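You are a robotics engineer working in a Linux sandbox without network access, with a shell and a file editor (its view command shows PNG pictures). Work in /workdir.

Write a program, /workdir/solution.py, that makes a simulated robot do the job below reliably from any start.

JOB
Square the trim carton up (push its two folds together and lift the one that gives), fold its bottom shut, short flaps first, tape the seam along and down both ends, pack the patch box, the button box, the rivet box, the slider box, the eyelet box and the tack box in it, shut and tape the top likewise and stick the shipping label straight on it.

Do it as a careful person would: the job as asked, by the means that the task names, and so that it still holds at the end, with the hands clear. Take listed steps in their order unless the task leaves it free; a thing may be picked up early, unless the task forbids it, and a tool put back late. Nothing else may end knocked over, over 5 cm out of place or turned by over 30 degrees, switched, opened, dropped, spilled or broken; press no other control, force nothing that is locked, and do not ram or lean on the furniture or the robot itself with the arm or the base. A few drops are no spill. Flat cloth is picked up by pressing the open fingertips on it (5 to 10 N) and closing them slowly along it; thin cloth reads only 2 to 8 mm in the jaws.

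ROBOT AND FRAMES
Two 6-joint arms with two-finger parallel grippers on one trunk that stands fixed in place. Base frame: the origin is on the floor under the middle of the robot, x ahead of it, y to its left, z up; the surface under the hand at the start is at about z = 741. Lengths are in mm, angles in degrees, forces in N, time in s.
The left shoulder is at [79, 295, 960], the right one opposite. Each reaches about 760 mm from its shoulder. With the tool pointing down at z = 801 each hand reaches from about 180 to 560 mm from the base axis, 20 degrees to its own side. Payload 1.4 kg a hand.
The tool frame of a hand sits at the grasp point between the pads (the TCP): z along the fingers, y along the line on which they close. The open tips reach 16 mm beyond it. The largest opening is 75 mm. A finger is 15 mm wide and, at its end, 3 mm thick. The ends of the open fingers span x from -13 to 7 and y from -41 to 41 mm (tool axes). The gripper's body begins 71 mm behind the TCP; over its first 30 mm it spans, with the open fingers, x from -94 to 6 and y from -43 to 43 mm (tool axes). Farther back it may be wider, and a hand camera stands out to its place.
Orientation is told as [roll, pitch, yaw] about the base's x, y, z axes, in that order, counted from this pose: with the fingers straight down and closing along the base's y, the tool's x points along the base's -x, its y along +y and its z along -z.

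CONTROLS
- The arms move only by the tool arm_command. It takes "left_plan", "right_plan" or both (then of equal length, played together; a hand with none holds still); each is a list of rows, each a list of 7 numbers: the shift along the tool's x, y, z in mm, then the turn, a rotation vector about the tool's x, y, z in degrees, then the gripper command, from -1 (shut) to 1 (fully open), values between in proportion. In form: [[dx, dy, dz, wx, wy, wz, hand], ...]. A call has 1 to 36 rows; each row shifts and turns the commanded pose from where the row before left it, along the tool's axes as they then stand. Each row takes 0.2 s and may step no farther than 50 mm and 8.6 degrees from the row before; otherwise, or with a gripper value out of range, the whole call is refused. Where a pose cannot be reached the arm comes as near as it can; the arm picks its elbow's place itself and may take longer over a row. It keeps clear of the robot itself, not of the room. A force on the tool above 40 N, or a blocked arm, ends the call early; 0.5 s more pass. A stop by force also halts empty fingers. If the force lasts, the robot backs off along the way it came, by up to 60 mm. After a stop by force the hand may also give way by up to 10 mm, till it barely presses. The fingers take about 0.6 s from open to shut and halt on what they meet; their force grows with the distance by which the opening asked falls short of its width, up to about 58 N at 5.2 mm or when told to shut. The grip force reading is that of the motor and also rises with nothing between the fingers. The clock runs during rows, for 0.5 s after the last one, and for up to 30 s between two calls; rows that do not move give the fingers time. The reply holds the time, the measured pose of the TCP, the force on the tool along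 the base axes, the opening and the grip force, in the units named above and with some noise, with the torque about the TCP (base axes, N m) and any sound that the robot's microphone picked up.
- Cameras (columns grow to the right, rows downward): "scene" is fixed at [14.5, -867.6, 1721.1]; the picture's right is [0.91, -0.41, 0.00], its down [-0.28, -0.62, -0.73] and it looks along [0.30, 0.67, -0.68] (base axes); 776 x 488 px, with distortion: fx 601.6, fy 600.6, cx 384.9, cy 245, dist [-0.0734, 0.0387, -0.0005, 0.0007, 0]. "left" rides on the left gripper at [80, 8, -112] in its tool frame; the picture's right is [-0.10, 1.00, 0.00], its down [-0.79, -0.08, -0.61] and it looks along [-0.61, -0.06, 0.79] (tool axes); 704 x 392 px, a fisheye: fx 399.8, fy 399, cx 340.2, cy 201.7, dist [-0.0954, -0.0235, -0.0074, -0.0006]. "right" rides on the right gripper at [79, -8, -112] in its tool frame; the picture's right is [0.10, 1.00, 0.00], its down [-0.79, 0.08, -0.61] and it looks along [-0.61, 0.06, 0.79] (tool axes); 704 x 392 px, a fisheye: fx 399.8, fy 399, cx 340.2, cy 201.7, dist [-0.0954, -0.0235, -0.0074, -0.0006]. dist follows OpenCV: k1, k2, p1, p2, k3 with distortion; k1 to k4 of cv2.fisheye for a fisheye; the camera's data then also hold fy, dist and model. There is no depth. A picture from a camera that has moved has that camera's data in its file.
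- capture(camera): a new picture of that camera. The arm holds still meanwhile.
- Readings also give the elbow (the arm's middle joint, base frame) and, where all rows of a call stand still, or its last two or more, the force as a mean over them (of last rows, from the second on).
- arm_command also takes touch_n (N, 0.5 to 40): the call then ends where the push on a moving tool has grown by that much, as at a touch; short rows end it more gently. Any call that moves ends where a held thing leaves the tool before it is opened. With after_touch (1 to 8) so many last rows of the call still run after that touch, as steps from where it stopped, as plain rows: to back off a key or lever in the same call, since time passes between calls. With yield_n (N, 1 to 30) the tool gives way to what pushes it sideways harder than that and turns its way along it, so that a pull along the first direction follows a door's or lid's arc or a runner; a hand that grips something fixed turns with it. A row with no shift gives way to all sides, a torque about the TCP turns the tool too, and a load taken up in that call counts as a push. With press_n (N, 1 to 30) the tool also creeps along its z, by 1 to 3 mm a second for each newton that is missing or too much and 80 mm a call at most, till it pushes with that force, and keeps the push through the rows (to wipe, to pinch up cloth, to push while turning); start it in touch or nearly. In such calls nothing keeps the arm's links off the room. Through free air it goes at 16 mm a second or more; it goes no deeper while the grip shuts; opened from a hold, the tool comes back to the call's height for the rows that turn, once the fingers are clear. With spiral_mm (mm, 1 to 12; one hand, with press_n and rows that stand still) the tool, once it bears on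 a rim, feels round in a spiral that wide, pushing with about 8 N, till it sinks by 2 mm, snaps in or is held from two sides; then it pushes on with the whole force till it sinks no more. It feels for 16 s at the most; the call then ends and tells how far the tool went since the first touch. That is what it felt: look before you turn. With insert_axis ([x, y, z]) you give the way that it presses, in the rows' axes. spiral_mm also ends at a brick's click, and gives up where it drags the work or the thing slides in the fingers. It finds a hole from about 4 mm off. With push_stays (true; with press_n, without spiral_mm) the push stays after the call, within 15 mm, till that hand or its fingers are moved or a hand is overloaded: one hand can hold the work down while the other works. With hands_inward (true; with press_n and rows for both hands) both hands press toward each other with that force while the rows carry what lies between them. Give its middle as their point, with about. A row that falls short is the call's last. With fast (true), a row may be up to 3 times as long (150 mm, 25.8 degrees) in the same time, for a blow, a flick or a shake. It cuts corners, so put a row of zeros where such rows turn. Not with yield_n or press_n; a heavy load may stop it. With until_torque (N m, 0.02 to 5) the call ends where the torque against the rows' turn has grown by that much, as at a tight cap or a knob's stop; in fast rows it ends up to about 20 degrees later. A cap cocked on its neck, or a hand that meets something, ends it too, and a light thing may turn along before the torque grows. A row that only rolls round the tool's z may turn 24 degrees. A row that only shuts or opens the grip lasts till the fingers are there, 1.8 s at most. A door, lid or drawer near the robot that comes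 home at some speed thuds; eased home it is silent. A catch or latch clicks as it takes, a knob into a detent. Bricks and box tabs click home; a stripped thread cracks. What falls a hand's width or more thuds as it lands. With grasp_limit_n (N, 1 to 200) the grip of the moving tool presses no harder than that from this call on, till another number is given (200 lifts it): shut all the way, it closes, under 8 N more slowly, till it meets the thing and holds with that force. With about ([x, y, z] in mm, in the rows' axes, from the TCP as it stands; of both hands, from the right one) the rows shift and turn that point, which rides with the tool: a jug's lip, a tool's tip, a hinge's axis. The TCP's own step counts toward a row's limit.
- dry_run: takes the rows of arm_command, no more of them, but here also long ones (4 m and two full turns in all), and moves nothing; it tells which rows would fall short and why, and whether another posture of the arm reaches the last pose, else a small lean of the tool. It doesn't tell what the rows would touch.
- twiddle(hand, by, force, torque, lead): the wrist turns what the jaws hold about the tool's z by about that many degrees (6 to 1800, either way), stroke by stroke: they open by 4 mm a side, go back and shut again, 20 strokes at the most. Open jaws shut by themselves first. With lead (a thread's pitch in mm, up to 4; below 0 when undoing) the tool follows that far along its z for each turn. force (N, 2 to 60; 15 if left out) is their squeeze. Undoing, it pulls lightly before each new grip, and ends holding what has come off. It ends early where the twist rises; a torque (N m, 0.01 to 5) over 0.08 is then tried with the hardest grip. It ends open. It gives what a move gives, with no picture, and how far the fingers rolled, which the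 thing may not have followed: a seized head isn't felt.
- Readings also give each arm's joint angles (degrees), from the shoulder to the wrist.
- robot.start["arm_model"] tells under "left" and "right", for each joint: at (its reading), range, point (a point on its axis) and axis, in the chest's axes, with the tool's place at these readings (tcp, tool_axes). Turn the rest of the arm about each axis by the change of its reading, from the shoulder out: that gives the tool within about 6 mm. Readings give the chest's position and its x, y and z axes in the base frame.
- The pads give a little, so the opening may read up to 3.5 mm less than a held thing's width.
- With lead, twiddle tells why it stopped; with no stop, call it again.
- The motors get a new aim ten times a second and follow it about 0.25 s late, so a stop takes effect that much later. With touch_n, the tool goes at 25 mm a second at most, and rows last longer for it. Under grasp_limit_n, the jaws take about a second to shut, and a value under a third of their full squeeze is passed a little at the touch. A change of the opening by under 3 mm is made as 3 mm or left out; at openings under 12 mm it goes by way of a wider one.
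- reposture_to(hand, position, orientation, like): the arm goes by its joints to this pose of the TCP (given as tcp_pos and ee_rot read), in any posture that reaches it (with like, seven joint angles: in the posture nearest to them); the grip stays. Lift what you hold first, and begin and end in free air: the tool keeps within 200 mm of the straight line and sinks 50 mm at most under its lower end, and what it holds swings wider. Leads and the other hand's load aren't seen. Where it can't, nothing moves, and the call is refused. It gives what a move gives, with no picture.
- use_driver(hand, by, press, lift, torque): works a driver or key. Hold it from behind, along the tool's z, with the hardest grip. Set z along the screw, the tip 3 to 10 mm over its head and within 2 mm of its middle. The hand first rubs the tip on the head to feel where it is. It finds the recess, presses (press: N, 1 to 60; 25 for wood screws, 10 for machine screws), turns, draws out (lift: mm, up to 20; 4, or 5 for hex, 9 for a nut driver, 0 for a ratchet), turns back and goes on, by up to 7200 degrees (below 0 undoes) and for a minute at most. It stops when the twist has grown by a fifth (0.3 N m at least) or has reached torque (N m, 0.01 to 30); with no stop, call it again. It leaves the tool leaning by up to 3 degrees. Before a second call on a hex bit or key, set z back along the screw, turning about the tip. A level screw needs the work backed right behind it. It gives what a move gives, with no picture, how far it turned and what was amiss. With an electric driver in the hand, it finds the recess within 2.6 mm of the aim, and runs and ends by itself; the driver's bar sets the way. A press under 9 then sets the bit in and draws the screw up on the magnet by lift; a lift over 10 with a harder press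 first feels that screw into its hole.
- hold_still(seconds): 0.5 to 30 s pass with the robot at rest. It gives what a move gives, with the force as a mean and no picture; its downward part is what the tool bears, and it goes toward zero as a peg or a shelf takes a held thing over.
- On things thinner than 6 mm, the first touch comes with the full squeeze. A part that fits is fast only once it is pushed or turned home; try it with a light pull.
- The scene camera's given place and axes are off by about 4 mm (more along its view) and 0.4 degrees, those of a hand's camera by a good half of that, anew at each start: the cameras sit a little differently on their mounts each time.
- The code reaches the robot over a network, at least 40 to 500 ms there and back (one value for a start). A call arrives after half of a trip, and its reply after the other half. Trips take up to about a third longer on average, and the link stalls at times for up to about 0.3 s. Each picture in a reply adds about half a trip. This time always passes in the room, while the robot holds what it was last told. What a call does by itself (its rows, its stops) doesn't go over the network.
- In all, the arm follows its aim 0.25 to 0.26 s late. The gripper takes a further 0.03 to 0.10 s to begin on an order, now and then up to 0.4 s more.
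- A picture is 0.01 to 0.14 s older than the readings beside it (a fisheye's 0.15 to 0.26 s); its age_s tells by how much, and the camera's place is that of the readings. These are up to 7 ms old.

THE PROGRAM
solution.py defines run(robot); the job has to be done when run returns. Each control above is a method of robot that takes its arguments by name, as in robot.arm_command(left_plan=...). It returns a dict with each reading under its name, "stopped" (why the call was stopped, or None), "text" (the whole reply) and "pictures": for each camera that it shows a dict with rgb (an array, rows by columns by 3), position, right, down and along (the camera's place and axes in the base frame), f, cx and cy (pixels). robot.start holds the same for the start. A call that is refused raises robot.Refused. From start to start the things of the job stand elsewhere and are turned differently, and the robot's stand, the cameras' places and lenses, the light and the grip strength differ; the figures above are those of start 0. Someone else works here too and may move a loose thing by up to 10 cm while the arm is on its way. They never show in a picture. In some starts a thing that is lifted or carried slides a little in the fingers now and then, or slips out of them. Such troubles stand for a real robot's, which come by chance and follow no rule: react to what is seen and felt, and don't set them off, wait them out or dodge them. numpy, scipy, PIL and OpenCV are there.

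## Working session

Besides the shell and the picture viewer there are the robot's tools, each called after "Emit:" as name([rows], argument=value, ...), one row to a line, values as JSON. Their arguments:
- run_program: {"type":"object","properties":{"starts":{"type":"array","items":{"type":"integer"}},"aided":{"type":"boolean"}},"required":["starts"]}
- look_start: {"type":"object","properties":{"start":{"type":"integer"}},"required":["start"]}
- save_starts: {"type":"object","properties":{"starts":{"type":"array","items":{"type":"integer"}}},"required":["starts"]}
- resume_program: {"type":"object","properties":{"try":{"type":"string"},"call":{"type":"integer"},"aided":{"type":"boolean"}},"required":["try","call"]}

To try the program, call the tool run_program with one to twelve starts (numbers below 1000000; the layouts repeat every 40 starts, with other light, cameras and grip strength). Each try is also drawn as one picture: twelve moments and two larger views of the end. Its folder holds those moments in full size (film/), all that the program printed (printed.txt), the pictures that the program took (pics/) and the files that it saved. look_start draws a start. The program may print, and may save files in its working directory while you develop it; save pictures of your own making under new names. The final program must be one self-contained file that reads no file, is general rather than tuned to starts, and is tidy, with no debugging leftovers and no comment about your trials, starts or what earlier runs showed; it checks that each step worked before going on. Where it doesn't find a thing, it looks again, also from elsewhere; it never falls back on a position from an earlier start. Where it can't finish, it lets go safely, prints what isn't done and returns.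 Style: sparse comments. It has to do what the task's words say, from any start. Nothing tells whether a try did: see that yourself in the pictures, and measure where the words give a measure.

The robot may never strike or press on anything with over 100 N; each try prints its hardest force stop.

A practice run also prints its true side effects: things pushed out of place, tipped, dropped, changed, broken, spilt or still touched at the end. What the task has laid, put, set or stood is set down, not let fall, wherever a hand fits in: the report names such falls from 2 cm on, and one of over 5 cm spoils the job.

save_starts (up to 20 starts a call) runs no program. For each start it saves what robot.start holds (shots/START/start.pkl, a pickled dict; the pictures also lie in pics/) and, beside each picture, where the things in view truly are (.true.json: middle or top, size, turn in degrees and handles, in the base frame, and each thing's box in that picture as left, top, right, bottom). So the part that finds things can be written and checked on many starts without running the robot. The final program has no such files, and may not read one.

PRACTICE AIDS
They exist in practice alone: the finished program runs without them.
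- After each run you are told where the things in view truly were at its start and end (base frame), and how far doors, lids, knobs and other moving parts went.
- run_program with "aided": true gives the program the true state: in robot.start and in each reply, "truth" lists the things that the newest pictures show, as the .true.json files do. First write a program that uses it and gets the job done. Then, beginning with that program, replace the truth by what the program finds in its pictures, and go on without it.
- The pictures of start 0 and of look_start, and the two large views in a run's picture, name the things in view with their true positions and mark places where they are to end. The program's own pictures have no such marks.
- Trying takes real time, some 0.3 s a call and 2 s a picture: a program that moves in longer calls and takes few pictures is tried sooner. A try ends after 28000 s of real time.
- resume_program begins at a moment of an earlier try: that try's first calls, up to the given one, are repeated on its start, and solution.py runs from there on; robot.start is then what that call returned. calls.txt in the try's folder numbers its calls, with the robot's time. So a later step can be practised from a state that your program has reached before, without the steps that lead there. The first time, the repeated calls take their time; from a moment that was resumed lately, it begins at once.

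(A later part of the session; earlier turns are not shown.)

```bash
cd /workdir/tmp && export OMP_NUM_THREADS=1 OPENBLAS_NUM_THREADS=1 && time python3 ts.py b
```

```text
0: table near 223 left 512 (560) right -772 
  pat -2,-1 2 [ 33 27 314]| but -1,0 -0 [ 26 35 366]| riv -2,0 1 [ 28 29 217]| sli -52,-734 40 [ 18 17 140]| eye -2,1 -2 [ 21 36 376]| tac -4,2 0 [ 22 51 360]|
1: table near 178 left 567 (677) right -722 
  pat None [ 5 47 369]| but -1,0 -0 [ 25 35 363]| riv None [ 16 -8 182]| sli -3,0 1 [ 31 50 352]| eye 0,0 -0 [ 27 40 357]| tac -3,-2 1 [ 17 38 386]|
2: table near 273 left 562 (569) right -722 
  pat -1,0 1 [ 27 51 355]| but -1,-1 0 [ 27 36 353]| riv None [ 5 -5 269]| sli -3,0 1 [ 30 66 323]| eye -4,2 2 [ 25 41 372]| tac 0,0 -0 [ 24 41 304]|
3: table near 268 left 467 (472) right -822 
  pat None [ 4 49 327]| but None [ 26  6 353]| riv -1,0 0 [ 22 41 336]| sli 0,0 0 [ 29 67 341]| eye -2,1 -1 [ 23 41 349]| tac None [ 1 -8 292]|
4: table near 223 left 417 (425) right -872 
  pat -8,-8 -89 [ 16 25 294]| but 0,1 1 [ 33 24 375]| riv 1,-1 4 [ 28 24 180]| sli None [ 3 15 371]| eye -5,2 1 [ 25 45 301]| tac -1,0 1 [ 26 27 366]|
5: table near 328 left 607 (655) right -677 
  pat -8,-13 -2 [ 35 16 348]| but -2,-6 -1 [ 36 17 346]| riv 0,-2 2 [ 29 25 240]| sli -1,-3 1 [ 32 66 350]| eye -2,-4 2 [ 33 36 299]| tac None [ 8 22 361]|
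6: table near 223 left 462 (533) right -827 
  pat -1,0 0 [ 27 32 349]| but 0,-1 -1 [ 27 39 309]| riv 0,0 -0 [ 25 51 342]| sli 1,3 -2 [ 28 29 244]| eye -3,-2 0 [ 25 36 301]| tac -5,2 2 [ 14 22 370]|
7: table near 223 left 512 (518) right -777 
  pat -4,0 2 [ 23 34 369]| but 1,0 13 [ 14 14 262]| riv -4,2 0 [ 14 31 355]| sli -3,0 0 [ 22 55 237]| eye -5,-2 -3 [ 19 30 362]| tac 1,0 0 [ 21 33 243]|
8: table near 178 left 512 (504) right -777 
  pat None [ 3 51 33]| but 1,2 10 [ 18 27 244]| riv -2,-1 3 [ 27 37 335]| sli 0,-1 -1 [ 31 45 324]| eye None [ 12  5 325]| tac -2,-1 -2 [ 28 54 319]|
9: table near 198 left 562 (598) right -722 
  pat -2,-4 3 [ 36 23 333]| but -1,0 -0 [ 29 16 226]| riv -2,-2 1 [ 26 47 353]| sli 0,0 1 [ 34 63 274]| eye -1,1 5 [ 23 15 325]| tac -6,-1 -1 [ 13 37 355]|
10: table near 223 left 512 (562) right -772 
  pat 0,-1 9 [ 18 17 255]| but None [ 1  9 357]| riv -3,0 1 [ 27 41 359]| sli -2,0 0 [ 24 41 381]| eye 0,-1 0 [ 33 23 343]| tac -1,1 -0 [ 21 45 367]|
12: table near 223 left 462 (457) right -832 
  pat 0,-2 -1 [ 25 29 366]| but 1,-2 1 [ 30 32 349]| riv 2,-2 2 [ 33 42 255]| sli 0,-2 -2 [ 21 47 277]| eye -2,-3 1 [ 28 36 381]| tac -2,-1 -1 [ 19 37 355]|
13: table near 268 left 612 (612) right -677 
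  pat 0,-1 0 [ 31 43 349]| but None [ -1  5 352]| riv -5,1 0 [ 18 13 325]| sli 1,-1 -2 [ 37 46 207]| eye -5,-10 22 [ 20 14 366]| tac -6,-6 4 [ 25 16 316]|
14: table near 178 left 467 (497) right -827 
  pat -2,0 1 [ 27 33 356]| but -1,-1 0 [ 28 36 346]| riv -1,1 1 [ 24 49 347]| sli -1,-1 2 [ 26 43 258]| eye None [ 3 25 374]| tac -2,0 1 [ 22 38 337]|
18: table near 173 left 562 (587) right -722 
  pat -5,-1 3 [ 19 32 343]| but -3,-1 -1 [ 30 26 234]| riv -2,-1 1 [ 27 56 338]| sli 64,-975 -65 [ 20 18 170]| eye -5,-2 -0 [ 28 48 329]| tac -6,0 -0 [ 13 36 360]|
real	0m53.292s
user	1m38.179s
sys	0m2.311s
```

```bash
cd /workdir/tmp && export OMP_NUM_THREADS=1 OPENBLAS_NUM_THREADS=1 && cat > d1.py <<'E'
import lib
from lib import *
import multiprocessing as mp
cv2.setNumThreads(1)
def one(sf):
    s,f=sf; _,vs,_=load(f); T=seen(vs); tb=Table(vs); o='%d: '%s
    for n in BOXES:
        t=T.get(n)
        if not t: o+=' %s ?|'%n[:3]; continue
        B=blobs(vs,BOX_PAINT[n],TABLE+16,55,tb,8); d=[norm((b-t['centre'])[:2]) for b in B]
        spot=V(*t['centre']); near=sorted(showing(vs,spot),key=lambda v:norm(v.p-spot))[:6]
        sc,sh=box_shape(n,spot,rz(t['yaw'])).settled(near,(2,1,.5))
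        o+=' %s @%s k%d d%d sup %s|'%(n[:3],I(spot[:2]),np.argmin(d) if d else -1,min(d,default=999),I(V(*sh.support(near)[:2])*100))
    return o
print('\n'.join(mp.Pool(2).map(one,list(surveys().items()),1)))
E
python3 d1.py
```

```text
0:  pat @420,376 k2 d26 sup 33,27| but @430,225 k1 d21 sup 26,35| riv @296,271 k1 d23 sup 28,32| sli @338,183 k3 d23 sup 33,74| eye @531,209 k0 d28 sup 21,36| tac @624,232 k0 d31 sup 22,50|
1:  pat @456,438 k2 d24 sup 28,21| but @512,243 k0 d28 sup 25,35| riv @247,388 k0 d29 sup 33,22| sli @533,341 k3 d28 sup 31,50| eye @378,281 k0 d29 sup 26,39| tac @584,-9 k0 d25 sup 17,37|
2:  pat @511,215 k3 d25 sup 27,52| but @377,221 k0 d20 sup 27,46| riv @315,308 k0 d33 sup 24,22| sli @503,320 k3 d28 sup 30,58| eye @622,213 k0 d32 sup 25,40| tac @385,351 k0 d23 sup 24,42|
3:  pat @710,221 k1 d31 sup 22,11| but @416,364 k0 d28 sup 26,6| riv @369,121 k0 d21 sup 22,41| sli @369,206 k3 d18 sup 28,61| eye @551,203 k0 d27 sup 24,41| tac @584,285 k0 d27 sup 16,22|
4:  pat @352,107 k1 d32 sup 36,53| but @420,200 k0 d25 sup 33,24| riv @263,120 k0 d25 sup 33,34| sli @604,83 k3 d25 sup 20,41| eye @646,258 k0 d32 sup 25,40| tac @450,108 k0 d26 sup 24,27|
5:  pat @614,432 k1 d19 sup 33,10| but @502,502 k0 d34 sup 36,18| riv @321,325 k0 d26 sup 29,24| sli @412,406 k2 d22 sup 31,67| eye @521,358 k0 d35 sup 34,38| tac @708,171 k0 d31 sup 19,37|
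6:  pat @575,169 k2 d30 sup 28,33| but @389,138 k0 d23 sup 25,42| riv @449,224 k1 d19 sup 24,51| sli @294,305 k3 d23 sup 29,30| eye @591,302 k0 d31 sup 28,29| tac @679,185 k0 d29 sup 14,22|
7:  pat @633,15 k1 d27 sup 23,31| but @359,185 k0 d10 sup 28,30| riv @633,206 k0 d31 sup 14,31| sli @594,301 k3 d24 sup 24,54| eye @635,-131 k0 d20 sup 19,30| tac @361,346 k0 d26 sup 23,30|
8:  pat @538,180 k7 d25 sup 26,34| but @229,138 k0 d24 sup 25,37| riv @507,343 k0 d32 sup 27,37| sli @345,192 k3 d28 sup 31,42| eye @276,301 k0 d22 sup 27,18| tac @565,-18 k0 d25 sup 27,47|
9:  pat @495,460 k2 d15 sup 35,24| but @303,292 k1 d23 sup 30,15| riv @440,270 k0 d20 sup 25,51| sli @338,199 k4 d26 sup 35,62| eye @248,182 k0 d12 sup 23,17| tac @582,-1 k0 d32 sup 12,35|
10:  pat @311,314 k3 d30 sup 26,18| but @631,198 k0 d31 sup 18,26| riv @488,338 k0 d32 sup 28,39| sli @515,255 k3 d29 sup 24,41| eye @321,188 k0 d18 sup 33,23| tac @406,292 k0 d29 sup 21,45|
12:  pat @545,222 k5 d23 sup 24,29| but @434,199 k0 d16 sup 25,34| riv @348,204 k1 d28 sup 32,38| sli @401,287 k3 d22 sup 21,47| eye @615,-11 k0 d22 sup 28,36| tac @625,65 k0 d25 sup 19,37|
13:  pat @462,240 k1 d34 sup 32,48| but @692,176 k0 d19 sup 10,16| riv @700,280 k0 d26 sup 22,16| sli @357,374 k2 d27 sup 36,49| eye @572,490 k0 d30 sup 23,17| tac @600,352 k0 d37 sup 25,16|
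14:  pat @576,189 k2 d31 sup 26,33| but @408,261 k0 d20 sup 27,36| riv @432,160 k1 d25 sup 24,48| sli @387,357 k3 d25 sup 27,32| eye @572,-55 k0 d30 sup 20,41| tac @575,283 k0 d25 sup 21,43|
18:  pat @592,93 k1 d32 sup 21,29| but @339,318 k0 d28 sup 29,16| riv @425,262 k0 d30 sup 25,55| sli @246,385 k3 d25 sup 28,15| eye @523,315 k0 d34 sup 31,41| tac @605,199 k0 d28 sup 11,42|
```

```bash
cd /workdir/tmp && export OMP_NUM_THREADS=1 OPENBLAS_NUM_THREADS=1 && cat ed.py && python3 - <<'E'
from ed import *
f='/workdir/src/d_see.py'
s=open(f).read()
s=s.replace('''def painted(views, paint, spots):
    """At each of a grid of spots, roughly the share of the pictures that show a paint there; steep views count most."""
    found, seen = 0, 0.05
    for view in views:
        local = np.float32((spots - view.p) @ view.R)
''','''def painted(views, paint, spots, radius=0):
    """Roughly the share of the pictures that show a paint on the near side of each spot; steep views count most."""
    found, seen = 0, 0.05
    for view in views:
        away = (spots - view.p) * V(1, 1, 0)
        local = np.float32((spots - view.p - radius * away / (np.linalg.norm(away, axis=-1, keepdims=True) + 30)) @ view.R)
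''')
s=s.replace('''def blobs(views, paint, z, size, table, count=4):
    """The likeliest places of a patch of paint, about size across, at a height over the table."""
    spots = level_grid(z)
    share = painted(views, paint, spots)
''','''def blobs(views, paint, z, size, table, count=4, radius=0):
    """The likeliest places of a patch of paint, about size across, at a height over the table."""
    spots = level_grid(z)
    share = painted(views, paint, spots, radius)
''')
open(f,'w').write(s)
E
sed -i 's/tb,8)/tb,8,30)/' d1.py; python3 d1.py | sed 's/@[-0-9,]* //g; s/sup [-0-9,]*//g'
```

```text
def sub(f,a,b):
    f='/workdir/'+f; s=open(f).read(); assert s.count(a)==1,(f,a,s.count(a)); open(f,'w').write(s.replace(a,b))
def between(f,a,z,b):
    """replace from the start of a up to (not including) z"""
    f='/workdir/'+f; s=open(f).read(); assert s.count(a)==1,(f,a,s.count(a)); i=s.index(a); j=s.index(z,i+1) if z else len(s); open(f,'w').write(s[:i]+b+s[j:])
0:  pat k3 d10 | but k0 d7 | riv k0 d14 | sli k2 d2 | eye k0 d5 | tac k0 d8 |
1:  pat k2 d19 | but k0 d8 | riv k0 d8 | sli k2 d12 | eye k0 d3 | tac k0 d9 |
2:  pat k2 d10 | but k0 d11 | riv k0 d9 | sli k2 d5 | eye k0 d7 | tac k0 d5 |
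3:  pat k1 d14 | but k0 d12 | riv k0 d9 | sli k3 d5 | eye k0 d6 | tac k0 d5 |
4:  pat k1 d8 | but k0 d5 | riv k0 d2 | sli k3 d8 | eye k0 d10 | tac k0 d5 |
5:  pat k1 d13 | but k0 d12 | riv k0 d5 | sli k3 d5 | eye k0 d10 | tac k0 d8 |
6:  pat k1 d11 | but k0 d12 | riv k0 d6 | sli k3 d5 | eye k0 d6 | tac k0 d10 |
7:  pat k1 d15 | but k0 d20 | riv k0 d11 | sli k3 d9 | eye k0 d5 | tac k0 d1 |
8:  pat k2 d8 | but k0 d11 | riv k0 d8 | sli k2 d5 | eye k0 d4 | tac k0 d2 |
9:  pat k1 d15 | but k0 d11 | riv k0 d5 | sli k1 d3 | eye k0 d8 | tac k0 d7 |
10:  pat k2 d14 | but k0 d12 | riv k0 d8 | sli k3 d5 | eye k0 d7 | tac k0 d7 |
12:  pat k1 d15 | but k0 d6 | riv k0 d5 | sli k3 d5 | eye k0 d5 | tac k0 d10 |
13:  pat k2 d10 | but k0 d8 | riv k0 d15 | sli k1 d13 | eye k0 d5 | tac k0 d10 |
14:  pat k2 d12 | but k0 d11 | riv k0 d8 | sli k3 d7 | eye k0 d10 | tac k0 d7 |
18:  pat k1 d13 | but k0 d11 | riv k0 d7 | sli k3 d11 | eye k0 d9 | tac k0 d4 |
```

```bash
cd /workdir/tmp && export OMP_NUM_THREADS=1 OPENBLAS_NUM_THREADS=1 && python3 - <<'E'
from ed import *
between('src/d_see.py','def find_box(','def gun_shape','''def find_box(views, name, table, others, tipped=True):
    """A box anywhere on the table but at the blocks of other things."""
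    tilts = (np.eye(3), turn(EX, 180), turn(EX, 90), turn(EX, -90), turn(EY, 90), turn(EY, -90))[:6 if tipped else 1]
    fits = []
    for spot in [spot for spot in blobs(views, BOX_PAINT[name], TABLE + 16, 55, table, 9, 30) if distance([spot], others) > 14][:4]:
        near = sorted(showing(views, spot), key=lambda view: norm(view.p - spot))[:6]
        if near:
            shape = locate([box_shape(name, spot, R, 8) for R in tilts], near, square(28, 4), np.arange(0, 180, 12), 8)
            score, shape = box_shape(name, shape.centre, shape.R).settled(near, (1, 0.5))
            fits.append((V(1, 0.3, 0) @ shape.support(near), (shape, near)))
    return box_of(name, best(fits)[0]) if fits and sure(*best(fits), 0.1, 0.1) else None


''')
sub('tmp/ts.py',"o=''\n","o=''; oth=[feeder_block(find_label(vs,tb))]+gun_blocks(*find_gun(vs,tb))\n")
sub('tmp/ts.py',"find_box(vs,n,tb,False)","find_box(vs,n,tb,oth,False)")
E
time python3 ts.py b | grep -v table
```

```text
  pat None [ 15 -0 328]| but -2,0 -2 [ 26 35 366]| riv -1,0 1 [ 28 29 217]| sli -54,-748 49 [ 18 26 142]| eye -2,1 -2 [ 21 36 376]| tac -4,2 0 [ 22 50 356]|
  pat None [ 6 34 89]| but -1,0 -0 [ 25 35 363]| riv None [ 14 -0 216]| sli -3,1 1 [ 31 50 352]| eye 0,0 -0 [ 26 38 336]| tac None [ 1 18 390]|
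  pat -1,0 1 [ 27 52 329]| but -2,-1 -0 [ 27 46 324]| riv None [ 4 -7 281]| sli -3,0 0 [ 30 58 372]| eye -4,2 2 [ 25 41 371]| tac -1,-1 1 [ 25 42 335]|
  pat None [ 6 -4 325]| but None [ 27  6 353]| riv -1,0 0 [ 22 41 336]| sli 0,0 0 [ 28 61 320]| eye -3,1 -0 [ 23 41 376]| tac -4,2 -3 [ 15 21 283]|
  pat 0,0 0 [ 35 49 257]| but 0,1 1 [ 33 24 376]| riv 1,2 1 [ 32 36 247]| sli None [ 12  4 233]| eye -4,2 1 [ 25 40 332]| tac -1,1 0 [ 26 28 369]|
  pat -8,-13 -2 [ 35 16 348]| but -2,-6 -1 [ 36 17 346]| riv None [ 9  1 240]| sli -1,-3 1 [ 32 67 326]| eye -3,-5 3 [ 34 38 341]| tac -15,2 -87 [ 11 13 371]|
  pat -1,0 1 [ 29 32 368]| but 0,-1 -2 [ 25 42 343]| riv -1,0 -0 [ 24 51 340]| sli 0,2 -1 [ 28 30 275]| eye -3,-3 -1 [ 28 29 376]| tac -5,2 1 [ 14 22 370]|
  pat -4,0 2 [ 23 34 370]| but -1,0 13 [ 14 16 288]| riv -4,3 1 [ 14 31 358]| sli -3,0 0 [ 26 58 331]| eye -5,-2 -2 [ 19 30 362]| tac 1,0 0 [ 23 30 277]|
  pat 0,0 -0 [ 26 34 364]| but 1,2 10 [ 18 27 243]| riv -2,-1 2 [ 28 37 336]| sli 0,-1 -1 [ 31 43 298]| eye None [ 12  5 325]| tac -1,-1 -1 [ 27 48 327]|
  pat -2,-4 2 [ 36 23 334]| but -1,0 -0 [ 30 15 226]| riv -1,-1 1 [ 25 50 330]| sli 0,0 0 [ 35 62 285]| eye -1,1 5 [ 23 15 325]| tac -5,-2 -2 [ 12 35 363]|
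  pat 0,-1 9 [ 18 16 255]| but None [ 1  9 357]| riv -3,0 1 [ 28 41 359]| sli -2,0 0 [ 24 41 381]| eye 0,0 1 [ 33 23 345]| tac -1,1 -0 [ 21 45 367]|
  pat 0,-2 -0 [ 24 30 366]| but 0,-2 1 [ 24 34 296]| riv 1,-2 1 [ 32 38 271]| sli 0,-2 -1 [ 21 46 278]| eye -2,-3 1 [ 28 36 381]| tac -3,-1 -1 [ 19 37 356]|
  pat 0,0 -1 [ 32 48 318]| but None [ -1  5 352]| riv -6,0 -1 [ 22 16 370]| sli 1,-1 -1 [ 36 49 188]| eye -5,-9 6 [ 23 18 388]| tac -5,-6 4 [ 25 16 316]|
  pat -2,0 1 [ 27 33 356]| but -1,-1 0 [ 27 36 348]| riv -1,0 -0 [ 24 47 296]| sli -1,-1 1 [ 27 32 340]| eye None [ 3 25 374]| tac -2,0 -0 [ 21 44 315]|
  pat -4,2 2 [ 21 28 338]| but -3,-1 -1 [ 30 26 234]| riv -3,-2 1 [ 26 57 331]| sli None [ 22  9 302]| eye -5,-2 0 [ 28 48 331]| tac -5,1 -1 [ 11 42 369]|
real	1m27.146s
user	2m41.265s
sys	0m1.901s
```

```bash
cd /workdir/tmp && export OMP_NUM_THREADS=1 OPENBLAS_NUM_THREADS=1 && cat > d2.py <<'E'
import lib
from lib import *
from v5 import overlay
ims=[]
for a in sys.argv[1:]:
    s,n=a.split(':'); n=[k for k in BOXES if k.startswith(n)][0]
    _,vs,_=load(surveys()[int(s)]); T=seen(vs); tb=Table(vs); t=T[n]
    B=blobs(vs,BOX_PAINT[n],TABLE+16,55,tb,9,30); spot=min(B,key=lambda b:norm(b-t['centre']))
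    near=sorted(showing(vs,spot),key=lambda v:norm(v.p-spot))[:6]
    tr=box_shape(n,t['centre'],rz(t['yaw']),8); sh=locate([box_shape(n,spot,np.eye(3),8)],near,square(28,4),np.arange(0,180,12),8)
    trs=tr.settled(near,(2,1,.5))[1]
    print(a,I(spot-t['centre']),'found',I(sh.centre-t['centre']),'%.0f'%wrap(heading(sh.R[:,0])-t['yaw'],180),'coarse',trs.scores(near,0),sh.scores(near,0),'fine',trs.scores(near),sh.scores(near),[int(norm(v.p-spot)) for v in near])
    for v in near:
        u,w=v.project(t['centre']).astype(int); c=(slice(max(w-45,0),w+45),slice(max(u-50,0),u+50)); ims.append(overlay(v,sh,2.2,c))
save('m.png',ims,6,0.8)
E
python3 d2.py 0:pat 1:riv 1:tac 4:sli 10:but 14:eye
```

```text
0:pat 10,-1,-1 found -7,-10,0 86 coarse [[52.6]] [[18.5]] fine [[56.6]] [[17.6]] [362, 410, 417, 423, 559, 587]
1:riv 8,2,2 found 8,-1,0 -89 coarse [[18.9]] [[8.6]] fine [[20.3]] [[9.6]] [433, 579, 745, 878]
1:tac -4,9,3 found -4,7,0 84 coarse [[46.8]] [[20.9]] fine [[44.2]] [[16.]] [343, 355, 359, 383, 402, 439]
4:sli -4,7,2 found -5,3,0 -79 coarse [[47.5]] [[26.4]] fine [[45.1]] [[20.5]] [376, 378, 415, 429, 432, 450]
10:but -1,12,0 found -2,2,0 28 coarse [[55.4]] [[17.6]] fine [[47.1]] [[8.5]] [332, 352, 421, 427, 431, 439]
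14:eye -2,10,2 found -4,3,0 28 coarse [[52.4]] [[22.7]] fine [[49.6]] [[13.]] [312, 349, 368, 373, 381, 423]
```

View /workdir/tmp/m.png

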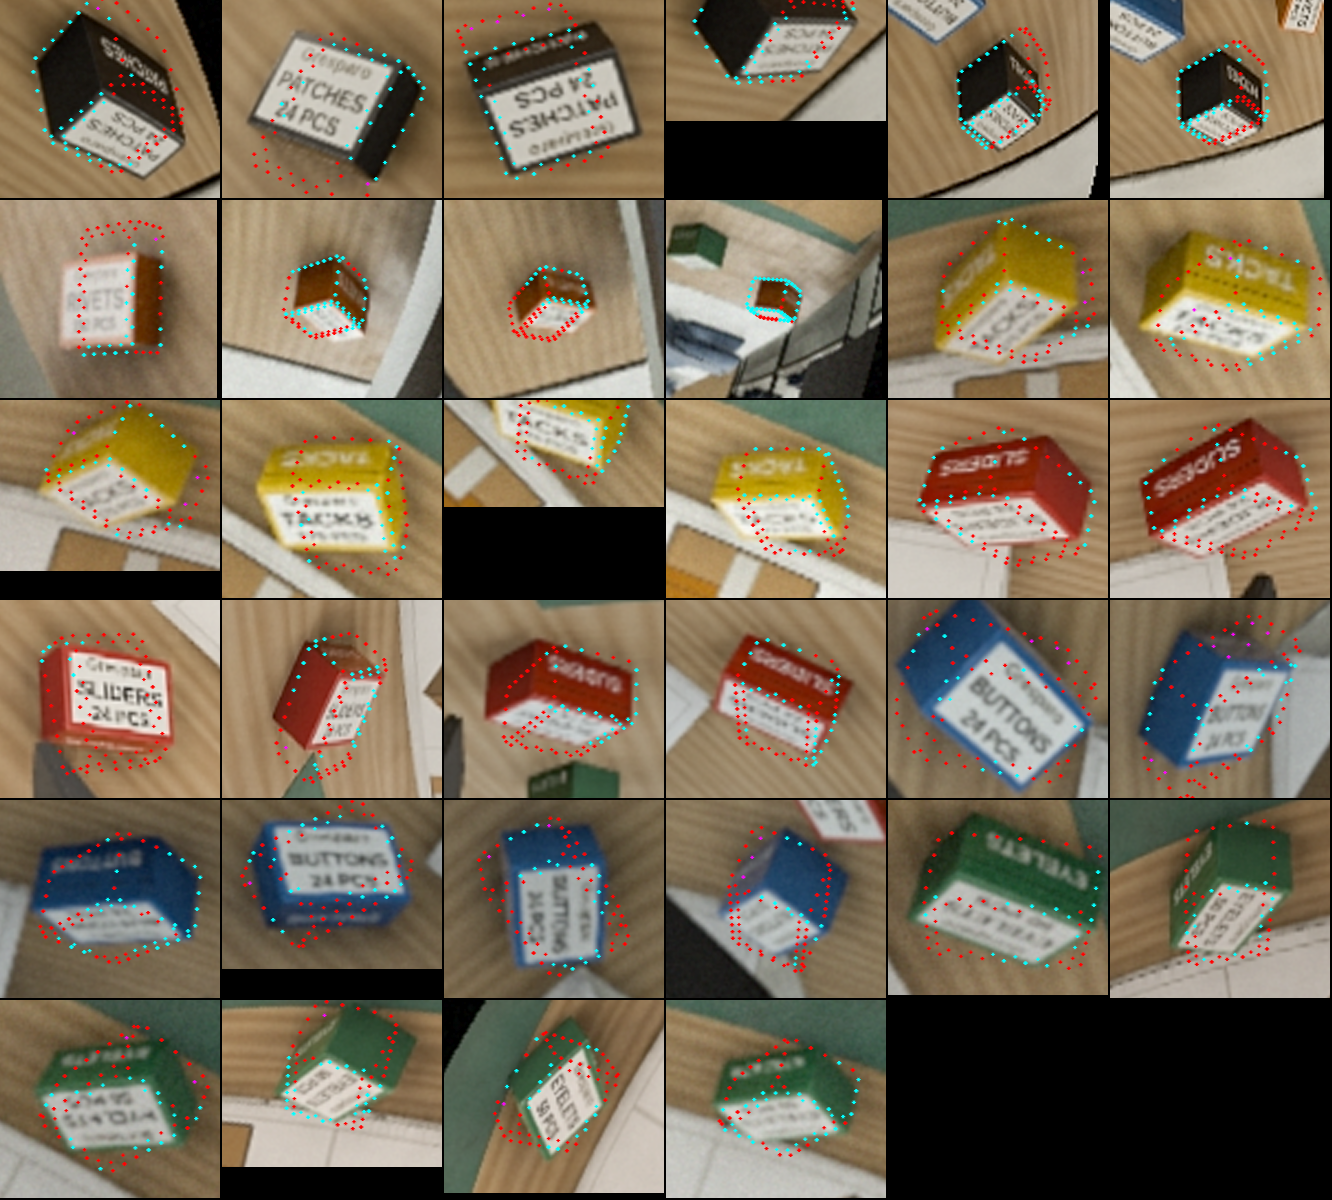

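```bash
cd /workdir/tmp && export OMP_NUM_THREADS=1 OPENBLAS_NUM_THREADS=1 && python3 - <<'E'
from ed import *
sub('src/d_see.py','''            shape = locate([box_shape(name, spot, R, 8) for R in tilts], near, square(28, 4), np.arange(0, 180, 12), 8)
''','''            shapes = [box_shape(name, spot, R, 8) for R in tilts]
            shape = locate([shape.moved(0, yaw) for shape in shapes for yaw in range(0, 180, 15)], near, square(28, 4), (0,))
''')
E
time python3 ts.py b | grep -v table
```

```text
  pat -2,0 2 [ 33 27 347]| but -2,0 -2 [ 26 35 366]| riv -1,0 1 [ 28 29 217]| sli -1,0 0 [ 33 74 294]| eye -2,1 -2 [ 21 37 376]| tac -4,2 -0 [ 22 50 353]|
  pat 0,0 -1 [ 29 22 347]| but -1,0 -0 [ 25 35 363]| riv -1,0 -0 [ 33 22 222]| sli -2,1 1 [ 31 50 352]| eye 0,0 -0 [ 25 38 336]| tac -3,-2 1 [ 17 38 386]|
  pat -1,0 1 [ 27 52 329]| but -2,-1 -0 [ 27 46 324]| riv -1,0 2 [ 25 21 273]| sli -3,0 1 [ 29 58 372]| eye -4,2 2 [ 25 41 371]| tac -1,-1 1 [ 25 42 335]|
  pat -8,2 0 [ 21 13 333]| but None [ 27  6 353]| riv -1,0 0 [ 22 41 336]| sli 0,0 0 [ 28 61 320]| eye -3,1 1 [ 24 41 373]| tac -4,2 -1 [ 15 23 286]|
  pat 0,0 1 [ 35 49 257]| but 0,1 1 [ 33 24 375]| riv 1,2 1 [ 33 36 247]| sli -8,-2 -0 [ 20 39 343]| eye -4,2 1 [ 25 40 331]| tac -1,0 -0 [ 26 28 371]|
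  pat -8,-13 -2 [ 35 16 348]| but -2,-6 -1 [ 36 17 346]| riv 0,-2 2 [ 29 25 240]| sli -1,-3 1 [ 32 67 326]| eye -3,-4 4 [ 34 38 340]| tac -6,3 -0 [ 19 37 364]|
  pat -1,1 1 [ 28 33 369]| but 0,-1 -2 [ 25 42 343]| riv 0,0 -1 [ 24 51 341]| sli 0,2 -1 [ 28 30 275]| eye -3,-3 -0 [ 28 29 377]| tac -5,2 1 [ 14 22 370]|
  pat -4,0 2 [ 23 34 369]| but 0,1 1 [ 31 26 299]| riv -4,3 1 [ 14 31 358]| sli -3,0 1 [ 26 58 331]| eye -4,-1 -3 [ 19 30 362]| tac 1,0 1 [ 23 30 277]|
  pat 0,0 -0 [ 26 34 364]| but 0,2 -3 [ 25 36 242]| riv -2,-1 2 [ 28 37 336]| sli 1,-1 -1 [ 31 43 299]| eye 1,1 0 [ 27 18 326]| tac -1,-1 -1 [ 27 47 327]|
  pat -2,-4 3 [ 36 23 334]| but -1,0 -1 [ 29 16 226]| riv -1,-1 0 [ 25 51 326]| sli 0,0 1 [ 36 61 283]| eye -1,1 -1 [ 23 17 327]| tac -5,-2 -2 [ 12 35 363]|
  pat 0,0 1 [ 26 19 255]| but -4,2 -3 [ 20 28 359]| riv -3,0 1 [ 28 39 361]| sli -2,1 0 [ 24 41 381]| eye 0,-1 1 [ 33 23 343]| tac -1,1 1 [ 21 45 367]|
  pat 0,-2 -0 [ 24 30 365]| but 0,-2 1 [ 24 34 296]| riv 2,-3 1 [ 32 38 271]| sli 0,-2 -2 [ 21 48 279]| eye -2,-3 1 [ 28 36 381]| tac -3,-1 -0 [ 19 37 356]|
  pat 0,0 -1 [ 32 48 318]| but None [ 10 15 359]| riv -6,0 -0 [ 22 16 370]| sli 1,-1 -1 [ 36 49 188]| eye -4,-7 -3 [ 23 17 390]| tac -6,-6 4 [ 25 16 316]|
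  pat -2,0 2 [ 26 33 356]| but -1,-1 1 [ 27 37 347]| riv 0,0 0 [ 24 48 296]| sli -1,-1 0 [ 27 32 340]| eye -3,1 1 [ 20 41 391]| tac -2,0 0 [ 21 43 317]|
  pat -4,2 2 [ 21 28 338]| but -3,-1 -1 [ 30 26 234]| riv -2,-2 0 [ 26 57 335]| sli -2,0 3 [ 28 15 302]| eye -5,-2 0 [ 28 48 331]| tac -5,1 -1 [ 11 42 369]|
real	1m27.892s
user	2m42.863s
sys	0m1.971s
```

```bash
cd /workdir/tmp && export OMP_NUM_THREADS=1 OPENBLAS_NUM_THREADS=1 && cat > tb.py <<'E'
import lib
from lib import *
import time, multiprocessing as mp
cv2.setNumThreads(1)
def one(f):
    k,vs,(n,g)=load(f); t=seen(vs).get(n); S=[]
    def sure(shape,views,*a): S.append(shape.support(views)); return True
    lib.sure=sure
    t0=time.time(); B=fit_box(vs,n,g)
    if not t: return name(f),n,None,S[0]
    e=(B[0]-t['centre'])
    return name(f),n,dict(e=e,yaw=wrap(heading(B[1][:,0])-t['yaw'],180),g=norm((g[0]-t['centre'])[:2]),tilt=t['tilt'],t=time.time()-t0,d=norm(vs[0].p-g[0])),S[0]
if __name__=='__main__':
    fs=[path(n,'box') for n in sys.argv[1:]] if ':' in sys.argv[1] else sorted(glob.glob('/workdir/runs/%s/see_*_box.pkl'%sys.argv[1]))[::int(sys.argv[2])]
    R=mp.Pool(2).map(one,fs,1); pickle.dump(R,open('tb.pkl','wb')); ok=[]
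    for nm,n,r,s in R:
        if r is None: print(nm,n,'no truth',I(V(*s)*100)); continue
        bad=norm(r['e'][:2])>4.5 or abs(r['yaw'])>3 or s[0]<.15 or s[1]<.15
        if r['g']<15: ok.append((norm(r['e'][:2]),abs(r['yaw']),*s,r['t']))
        if bad or r['g']>15 or ':' in sys.argv[1]: print(nm,n[:3],'e',I(r['e']),'yaw %.0f g %.0f tilt %s d %.0f'%(r['yaw'],r['g'],r['tilt'],r['d']),'sup',I(V(*s)*100))
    print(len(ok)); print(np.percentile(ok,(0,1,10,50,90,99),axis=0).round(2)*V(1,1,100,100,100,1))
E
time python3 tb.py '*' 1
```

```text
057:1:059 tac e -4,3,1 yaw 0 g 0 tilt 0 d 223 sup 22,78,54
057:18:047 pat e -6,-4,1 yaw -1 g 0 tilt 0 d 236 sup 16,52,62
057:2:060 eye e -4,0,1 yaw 1 g 0 tilt 0 d 232 sup 30,78,54
057:5:033 tac e -8,3,1 yaw 2 g 0 tilt 0 d 227 sup 16,62,63
057:5:044 tac e -278,102,1 yaw -36 g 292 tilt 0 d 209 sup -4,-100,41
057:5:046 tac e -8,1,1 yaw 0 g 0 tilt 0 d 225 sup 21,72,52
058:18:047 pat e -7,-4,1 yaw -1 g 0 tilt 0 d 235 sup 14,51,63
058:5:033 tac e -10,4,1 yaw 3 g 0 tilt 0 d 227 sup 16,63,62
058:7:045 pat e -3,4,0 yaw 1 g 0 tilt 1 d 232 sup 18,56,54
058:7:073 riv e -5,1,1 yaw -0 g 0 tilt 0 d 231 sup 18,72,56
058:7:083 riv e 1,-3,1 yaw 2 g 1 tilt 0 d 208 sup 13,61,56
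058:7:086 eye e -8,2,1 yaw 1 g 0 tilt 0 d 227 sup 16,55,57
059:0:100 eye e 0,10,-5 yaw 3 g 16 tilt 90 d 205 sup 13,46,38
059:1:059 tac e -3,4,1 yaw 0 g 0 tilt 0 d 223 sup 21,79,54
059:10:072 but e -3,4,1 yaw 1 g 0 tilt 0 d 228 sup 21,84,51
059:12:071 pat e -8,-8,1 yaw -1 g 0 tilt 0 d 234 sup 23,52,55
059:12:097 eye e 0,-1,1 yaw 4 g 6 tilt 0 d 198 sup 30,44,60
059:12:112 eye e -8,-7,1 yaw -2 g 11 tilt 0 d 201 sup 21,77,53
059:12:114 tac e -7,4,0 yaw 3 g 0 tilt 1 d 228 sup 14,57,55
059:12:126 tac e -8,-12,1 yaw 2 g 4 tilt 0 d 202 sup 8,38,57
059:18:045 pat e -6,-2,1 yaw -1 g 0 tilt 0 d 230 sup 15,54,62
059:5:033 tac e -9,4,1 yaw 3 g 0 tilt 0 d 226 sup 17,65,61
059:7:071 riv e -5,1,1 yaw 1 g 0 tilt 0 d 231 sup 19,69,56
059:7:083 riv e 2,-4,1 yaw 2 g 2 tilt 0 d 210 sup 11,62,56
059:7:086 eye e -8,1,1 yaw 2 g 0 tilt 0 d 226 sup 17,53,57
060:12:072 pat e -9,-9,1 yaw -1 g 0 tilt 0 d 234 sup 25,55,54
060:12:115 tac e -6,2,0 yaw 3 g 0 tilt 1 d 231 sup 16,56,57
060:12:125 tac e -10,-13,1 yaw -3 g 9 tilt 0 d 205 sup 17,50,55
060:5:033 tac e -9,3,1 yaw 3 g 0 tilt 0 d 227 sup 17,63,62
060:7:060 riv e -5,2,1 yaw 1 g 0 tilt 0 d 228 sup 18,73,56
060:7:075 eye e -7,0,1 yaw 1 g 0 tilt 0 d 227 sup 16,55,57
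068:12:467 but e -10,-7,1 yaw -1 g 0 tilt 0 d 230 sup 28,72,57
068:12:480 but e 0,-5,1 yaw 0 g 0 tilt 0 d 230 sup 23,68,49
068:12:556 tac e -5,-2,1 yaw -1 g 0 tilt 0 d 231 sup 29,88,54
068:12:568 tac e 0,-6,1 yaw -0 g 2 tilt 0 d 208 sup 20,74,54
076:14:070 eye e -4,3,0 yaw 3 g 0 tilt 1 d 230 sup 22,53,62
076:18:047 pat e -6,-3,1 yaw -1 g 0 tilt 0 d 237 sup 17,52,62
076:18:061 tac e -4,0,1 yaw 0 g 0 tilt 0 d 230 sup 21,88,57
076:5:033 tac e -9,4,1 yaw 2 g 0 tilt 0 d 227 sup 17,63,64
076:9:101 tac e -7,1,1 yaw 0 g 0 tilt 0 d 225 sup 18,79,54
076:9:113 tac e -5,-2,1 yaw 0 g 3 tilt 0 d 200 sup 21,78,54
081:0:433 tac e -4,3,1 yaw 1 g 0 tilt 0 d 174 sup 12,66,54
081:1:063 tac e -2,4,1 yaw 1 g 0 tilt 0 d 167 sup 14,65,52
081:10:049 tac e 77,48,1 yaw 19 g 91 tilt 0 d 174 sup -8,-100,39
081:10:091 but e -2,5,1 yaw 0 g 0 tilt 0 d 173 sup 12,78,51
081:13:048 but e -9,2,1 yaw 1 g 0 tilt 0 d 230 sup 9,34,55
081:13:052 but e -7,5,1 yaw 29 g 0 tilt 0 d 175 sup 4,34,53
081:13:341 tac e -4,-2,1 yaw 1 g 0 tilt 0 d 229 sup 25,58,54
081:13:345 tac e -4,-1,1 yaw 0 g 0 tilt 0 d 175 sup 13,53,54
081:13:356 riv e -10,4,1 yaw 3 g 0 tilt 0 d 230 sup 11,52,56
081:13:360 riv e -9,2,1 yaw -3 g 0 tilt 0 d 173 sup -2,43,45
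081:13:369 riv e -1,1,1 yaw 5 g 2 tilt 0 d 206 sup 23,49,53
081:13:411 eye e -4,-2,1 yaw -0 g 0 tilt 0 d 229 sup 22,80,57
081:13:414 eye e -4,-2,1 yaw 0 g 0 tilt 0 d 176 sup 13,64,52
081:14:061 eye e -3,5,0 yaw 8 g 0 tilt 1 d 229 sup 18,70,52
081:14:064 eye e -2,4,0 yaw 2 g 0 tilt 1 d 176 sup 10,39,61
081:2:078 eye e -4,1,1 yaw 2 g 0 tilt 0 d 176 sup 16,65,54
081:2:428 eye e 18,-3,-5 yaw 15 g 0 tilt 90 d 228 sup 12,26,52
081:2:431 eye e 3,10,-5 yaw 11 g 0 tilt 90 d 175 sup 0,31,39
081:2:440 eye e 12,-8,-5 yaw -1 g 0 tilt 90 d 228 sup 27,23,41
081:2:444 eye e 17,-21,-5 yaw -2 g 0 tilt 90 d 174 sup 21,25,50
081:2:453 eye e 4,-71,-5 yaw -0 g 69 tilt 90 d 225 sup 1,-61,52
081:2:459 eye e -4,-3,-5 yaw -1 g 0 tilt 90 d 229 sup 2,-5,44
081:2:463 eye e -14,-16,-5 yaw 6 g 0 tilt 90 d 176 sup 6,-13,48
081:2:472 eye e -7,-7,-5 yaw 0 g 4 tilt 90 d 209 sup 4,2,55
081:3:340 tac e -72,17,1 yaw -5 g 91 tilt 0 d 172 sup -9,-78,30
081:3:349 pat e -10,6,1 yaw 4 g 0 tilt 0 d 227 sup 9,22,62
081:3:353 pat e -13,-9,1 yaw -30 g 0 tilt 0 d 172 sup 1,4,52
081:3:460 tac e -7,2,1 yaw -0 g 4 tilt 0 d 225 sup 17,55,57
081:3:464 tac e -8,0,1 yaw 0 g 0 tilt 0 d 171 sup 5,44,53
081:4:103 sli e -4,3,1 yaw 0 g 1 tilt 0 d 204 sup 23,79,52
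081:4:450 eye e -4,7,1 yaw 1 g 0 tilt 0 d 227 sup 22,71,57
081:4:454 eye e -4,8,1 yaw 2 g 0 tilt 0 d 171 sup 12,64,49
081:5:033 tac e -9,3,1 yaw 3 g 0 tilt 0 d 227 sup 18,59,62
081:5:035 tac e -9,2,1 yaw 4 g 0 tilt 0 d 172 sup 7,59,51
081:5:046 tac e -9,3,1 yaw -1 g 0 tilt 0 d 229 sup 22,63,52
081:5:050 tac e -8,4,1 yaw 0 g 0 tilt 0 d 172 sup 10,50,51
081:5:311 pat e -3,4,1 yaw 0 g 0 tilt 0 d 172 sup 9,53,50
081:6:077 tac e -9,2,1 yaw -1 g 0 tilt 0 d 232 sup 13,73,68
081:6:081 tac e -8,6,1 yaw -2 g 0 tilt 0 d 176 sup 11,49,63
081:6:090 tac e -3,-5,1 yaw -0 g 14 tilt 0 d 207 sup 22,72,52
081:9:092 tac e -8,0,1 yaw 0 g 0 tilt 0 d 224 sup 16,76,54
081:9:096 tac e -7,-2,1 yaw -4 g 0 tilt 0 d 168 sup 3,61,52
081:9:106 tac e -5,0,0 yaw 0 g 0 tilt 1 d 226 sup 20,84,54
541
[[  0.    0.   -2.  -13.   39.    0.1]
 [  0.2   0.    4.   23.   48.    0.1]
 [  0.5   0.   18.   58.   49.    0.2]
 [  1.6   0.2  24.   82.   51.    0.2]
 [  5.2   1.   29.   93.   56.    0.2]
 [ 14.3   5.7  34.   96.   63.    0.2]]
real	0m49.135s
user	1m27.017s
sys	0m10.076s
```

```bash
cd /workdir/tmp && export OMP_NUM_THREADS=1 OPENBLAS_NUM_THREADS=1 && python3 - <<'E'
from ed import *
sub('src/d_see.py','''# ---------------------------------------------------------------- seeing the carton
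''','''def close_up(shapes, view, reach, turns):
    """Like locate, in one near picture; the thing's height is left free, as the hand's own may be a little off."""
    ray = unit(shapes[0].centre - view.p)
    shape = locate([shape.moved(ray * far, 0) for shape in shapes for far in (-9, 0, 9)], [view], square(reach, 2.5), turns, 6, (2.1, 1))
    return best(shape.moved(ray * far, 0).settled([view], (1, 0.5)) for far in np.arange(-6, 7, 1.5))


# ---------------------------------------------------------------- seeing the carton
''')
sub('src/d_see.py','''    shape = locate(shapes, views, square(15, 2.5), np.arange(-20, 21, 5), 4, (2.1, 1, 0.5))
    return box_of(name, shape) if''','''    shape = close_up([shape.moved(0, yaw) for shape in shapes for yaw in (-15, 0, 15)], views[0], 20, (-5, 0, 5))
    return box_of(name, shape) if''')
sub('src/d_see.py','block(V(*shape.centre[:2], TABLE + BOXES[name][up] / 2), BOXES','block(shape.centre, BOXES')
sub('src/d_see.py','TABLE - 0.5 + np.abs(R[2])','TABLE + np.abs(R[2])')
sub('tmp/tb.py',"abs(r['yaw']),*s,r['t'])","abs(r['yaw']),*s,r['t'],r['e'][2])")
sub('tmp/tb.py',"V(1,1,100,100,100,1)","V(1,1,100,100,100,1,1)")
E
time python3 tb.py '081*' 1
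```

```text
081:10:049 tac e 31,47,4 yaw 6 g 91 tilt 0 d 174 sup 3,-46,29
081:14:061 eye e 5,-1,-7 yaw -2 g 0 tilt 1 d 229 sup 26,60,65
081:14:064 eye e 8,1,-5 yaw 6 g 0 tilt 1 d 176 sup 26,56,52
081:2:428 eye e 12,-14,-9 yaw 13 g 0 tilt 90 d 228 sup 24,19,41
081:2:431 eye e 16,-23,-6 yaw 5 g 0 tilt 90 d 175 sup 29,22,50
081:2:440 eye e 5,1,-12 yaw -1 g 0 tilt 90 d 228 sup 13,40,41
081:2:444 eye e 26,-34,-10 yaw 1 g 0 tilt 90 d 174 sup 20,50,50
081:2:453 eye e 10,-63,-4 yaw -3 g 69 tilt 90 d 225 sup 9,-57,54
081:2:459 eye e -4,-5,-5 yaw -4 g 0 tilt 90 d 229 sup -1,0,44
081:2:463 eye e 1,1,-10 yaw 5 g 0 tilt 90 d 176 sup 7,-3,52
081:2:472 eye e -8,-8,-5 yaw -2 g 4 tilt 90 d 209 sup 3,3,55
081:3:340 tac e -78,16,10 yaw -1 g 91 tilt 0 d 172 sup 3,-63,30
081:5:311 pat e 3,-5,-5 yaw -0 g 0 tilt 0 d 172 sup 39,68,51
307
[[  0.    0.   -1.   -3.   41.    0.3 -12. ]
 [  0.2   0.   13.   18.   44.    0.3  -8.4]
 [  0.7   0.   21.   63.   49.    0.3  -4.8]
 [  1.6   0.2  26.   87.   51.    0.3  -1.8]
 [  3.    1.   32.   94.   54.    0.3   1. ]
 [ 11.4   5.2  38.   97.   64.    0.4   2.4]]
real	0m49.875s
user	1m32.337s
sys	0m6.066s
```

```bash
cd /workdir/tmp && export OMP_NUM_THREADS=1 OPENBLAS_NUM_THREADS=1 && python3 tb.py '0[567]*' 1 | cut -c1-100; python3 - <<'E'
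import pickle
R=pickle.load(open('tb.pkl','rb'))
for nm,n,r,s in sorted(R,key=lambda x:x[3][1])[:14]: print(nm,n,r and r['tilt'],r and round(r['g']),[round(100*x) for x in s])
E
```

```text
057:5:044 tac e -294,103,5 yaw -29 g 292 tilt 0 d 209 sup 1,-100,36
058:7:083 riv e 1,-2,-1 yaw 2 g 1 tilt 0 d 208 sup 13,62,56
059:0:100 eye e -12,12,-16 yaw 1 g 16 tilt 90 d 205 sup 27,40,38
059:12:069 but e -1,-6,-7 yaw -0 g 1 tilt 0 d 201 sup 27,91,50
059:12:071 pat e -6,-5,-5 yaw -1 g 0 tilt 0 d 234 sup 28,60,56
059:12:112 eye e -8,-5,-5 yaw -1 g 11 tilt 0 d 201 sup 26,91,53
059:7:083 riv e 1,-2,-2 yaw 2 g 2 tilt 0 d 210 sup 12,64,56
060:12:070 but e -2,-6,-6 yaw -1 g 1 tilt 0 d 201 sup 27,94,50
060:12:072 pat e -7,-6,-5 yaw -1 g 0 tilt 0 d 234 sup 28,62,56
060:12:125 tac e -5,-3,-5 yaw -0 g 9 tilt 0 d 205 sup 31,54,55
068:12:455 but e -2,-6,-6 yaw -0 g 0 tilt 0 d 236 sup 25,93,49
068:12:467 but e -9,-9,-1 yaw -0 g 0 tilt 0 d 230 sup 30,76,56
068:12:556 tac e -3,-3,-3 yaw -1 g 0 tilt 0 d 231 sup 31,92,54
076:14:070 eye e 7,-1,-7 yaw 3 g 0 tilt 1 d 230 sup 24,63,63
234
[[ 0.   0.  12.  47.  49.   0.3 -7.2]
 [ 0.1  0.  20.  53.  49.   0.3 -6.2]
 [ 0.6  0.  23.  62.  49.   0.3 -5.2]
 [ 1.8  0.2 26.  86.  51.   0.3 -2.4]
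 [ 3.2  1.  30.  95.  57.   0.3  1. ]
 [ 8.7  1.7 37.  97.  65.   0.4  2.7]]
057:5:044 tack box 0 292 [1, -100, 36]
059:0:100 eyelet box 90 16 [27, 40, 38]
059:12:097 eyelet box 0 6 [32, 47, 63]
060:12:098 eyelet box 0 6 [27, 49, 65]
059:7:098 eyelet box 0 3 [30, 53, 52]
060:7:085 eyelet box 0 1 [27, 53, 55]
058:7:098 eyelet box 0 2 [30, 53, 54]
060:12:125 tack box 0 9 [31, 54, 55]
057:18:047 patch box 0 0 [25, 55, 63]
059:12:114 tack box 1 0 [26, 55, 55]
060:12:115 tack box 1 0 [25, 55, 57]
058:18:047 patch box 0 0 [26, 56, 63]
076:18:047 patch box 0 0 [25, 56, 63]
059:7:086 eyelet box 0 0 [26, 57, 57]
```

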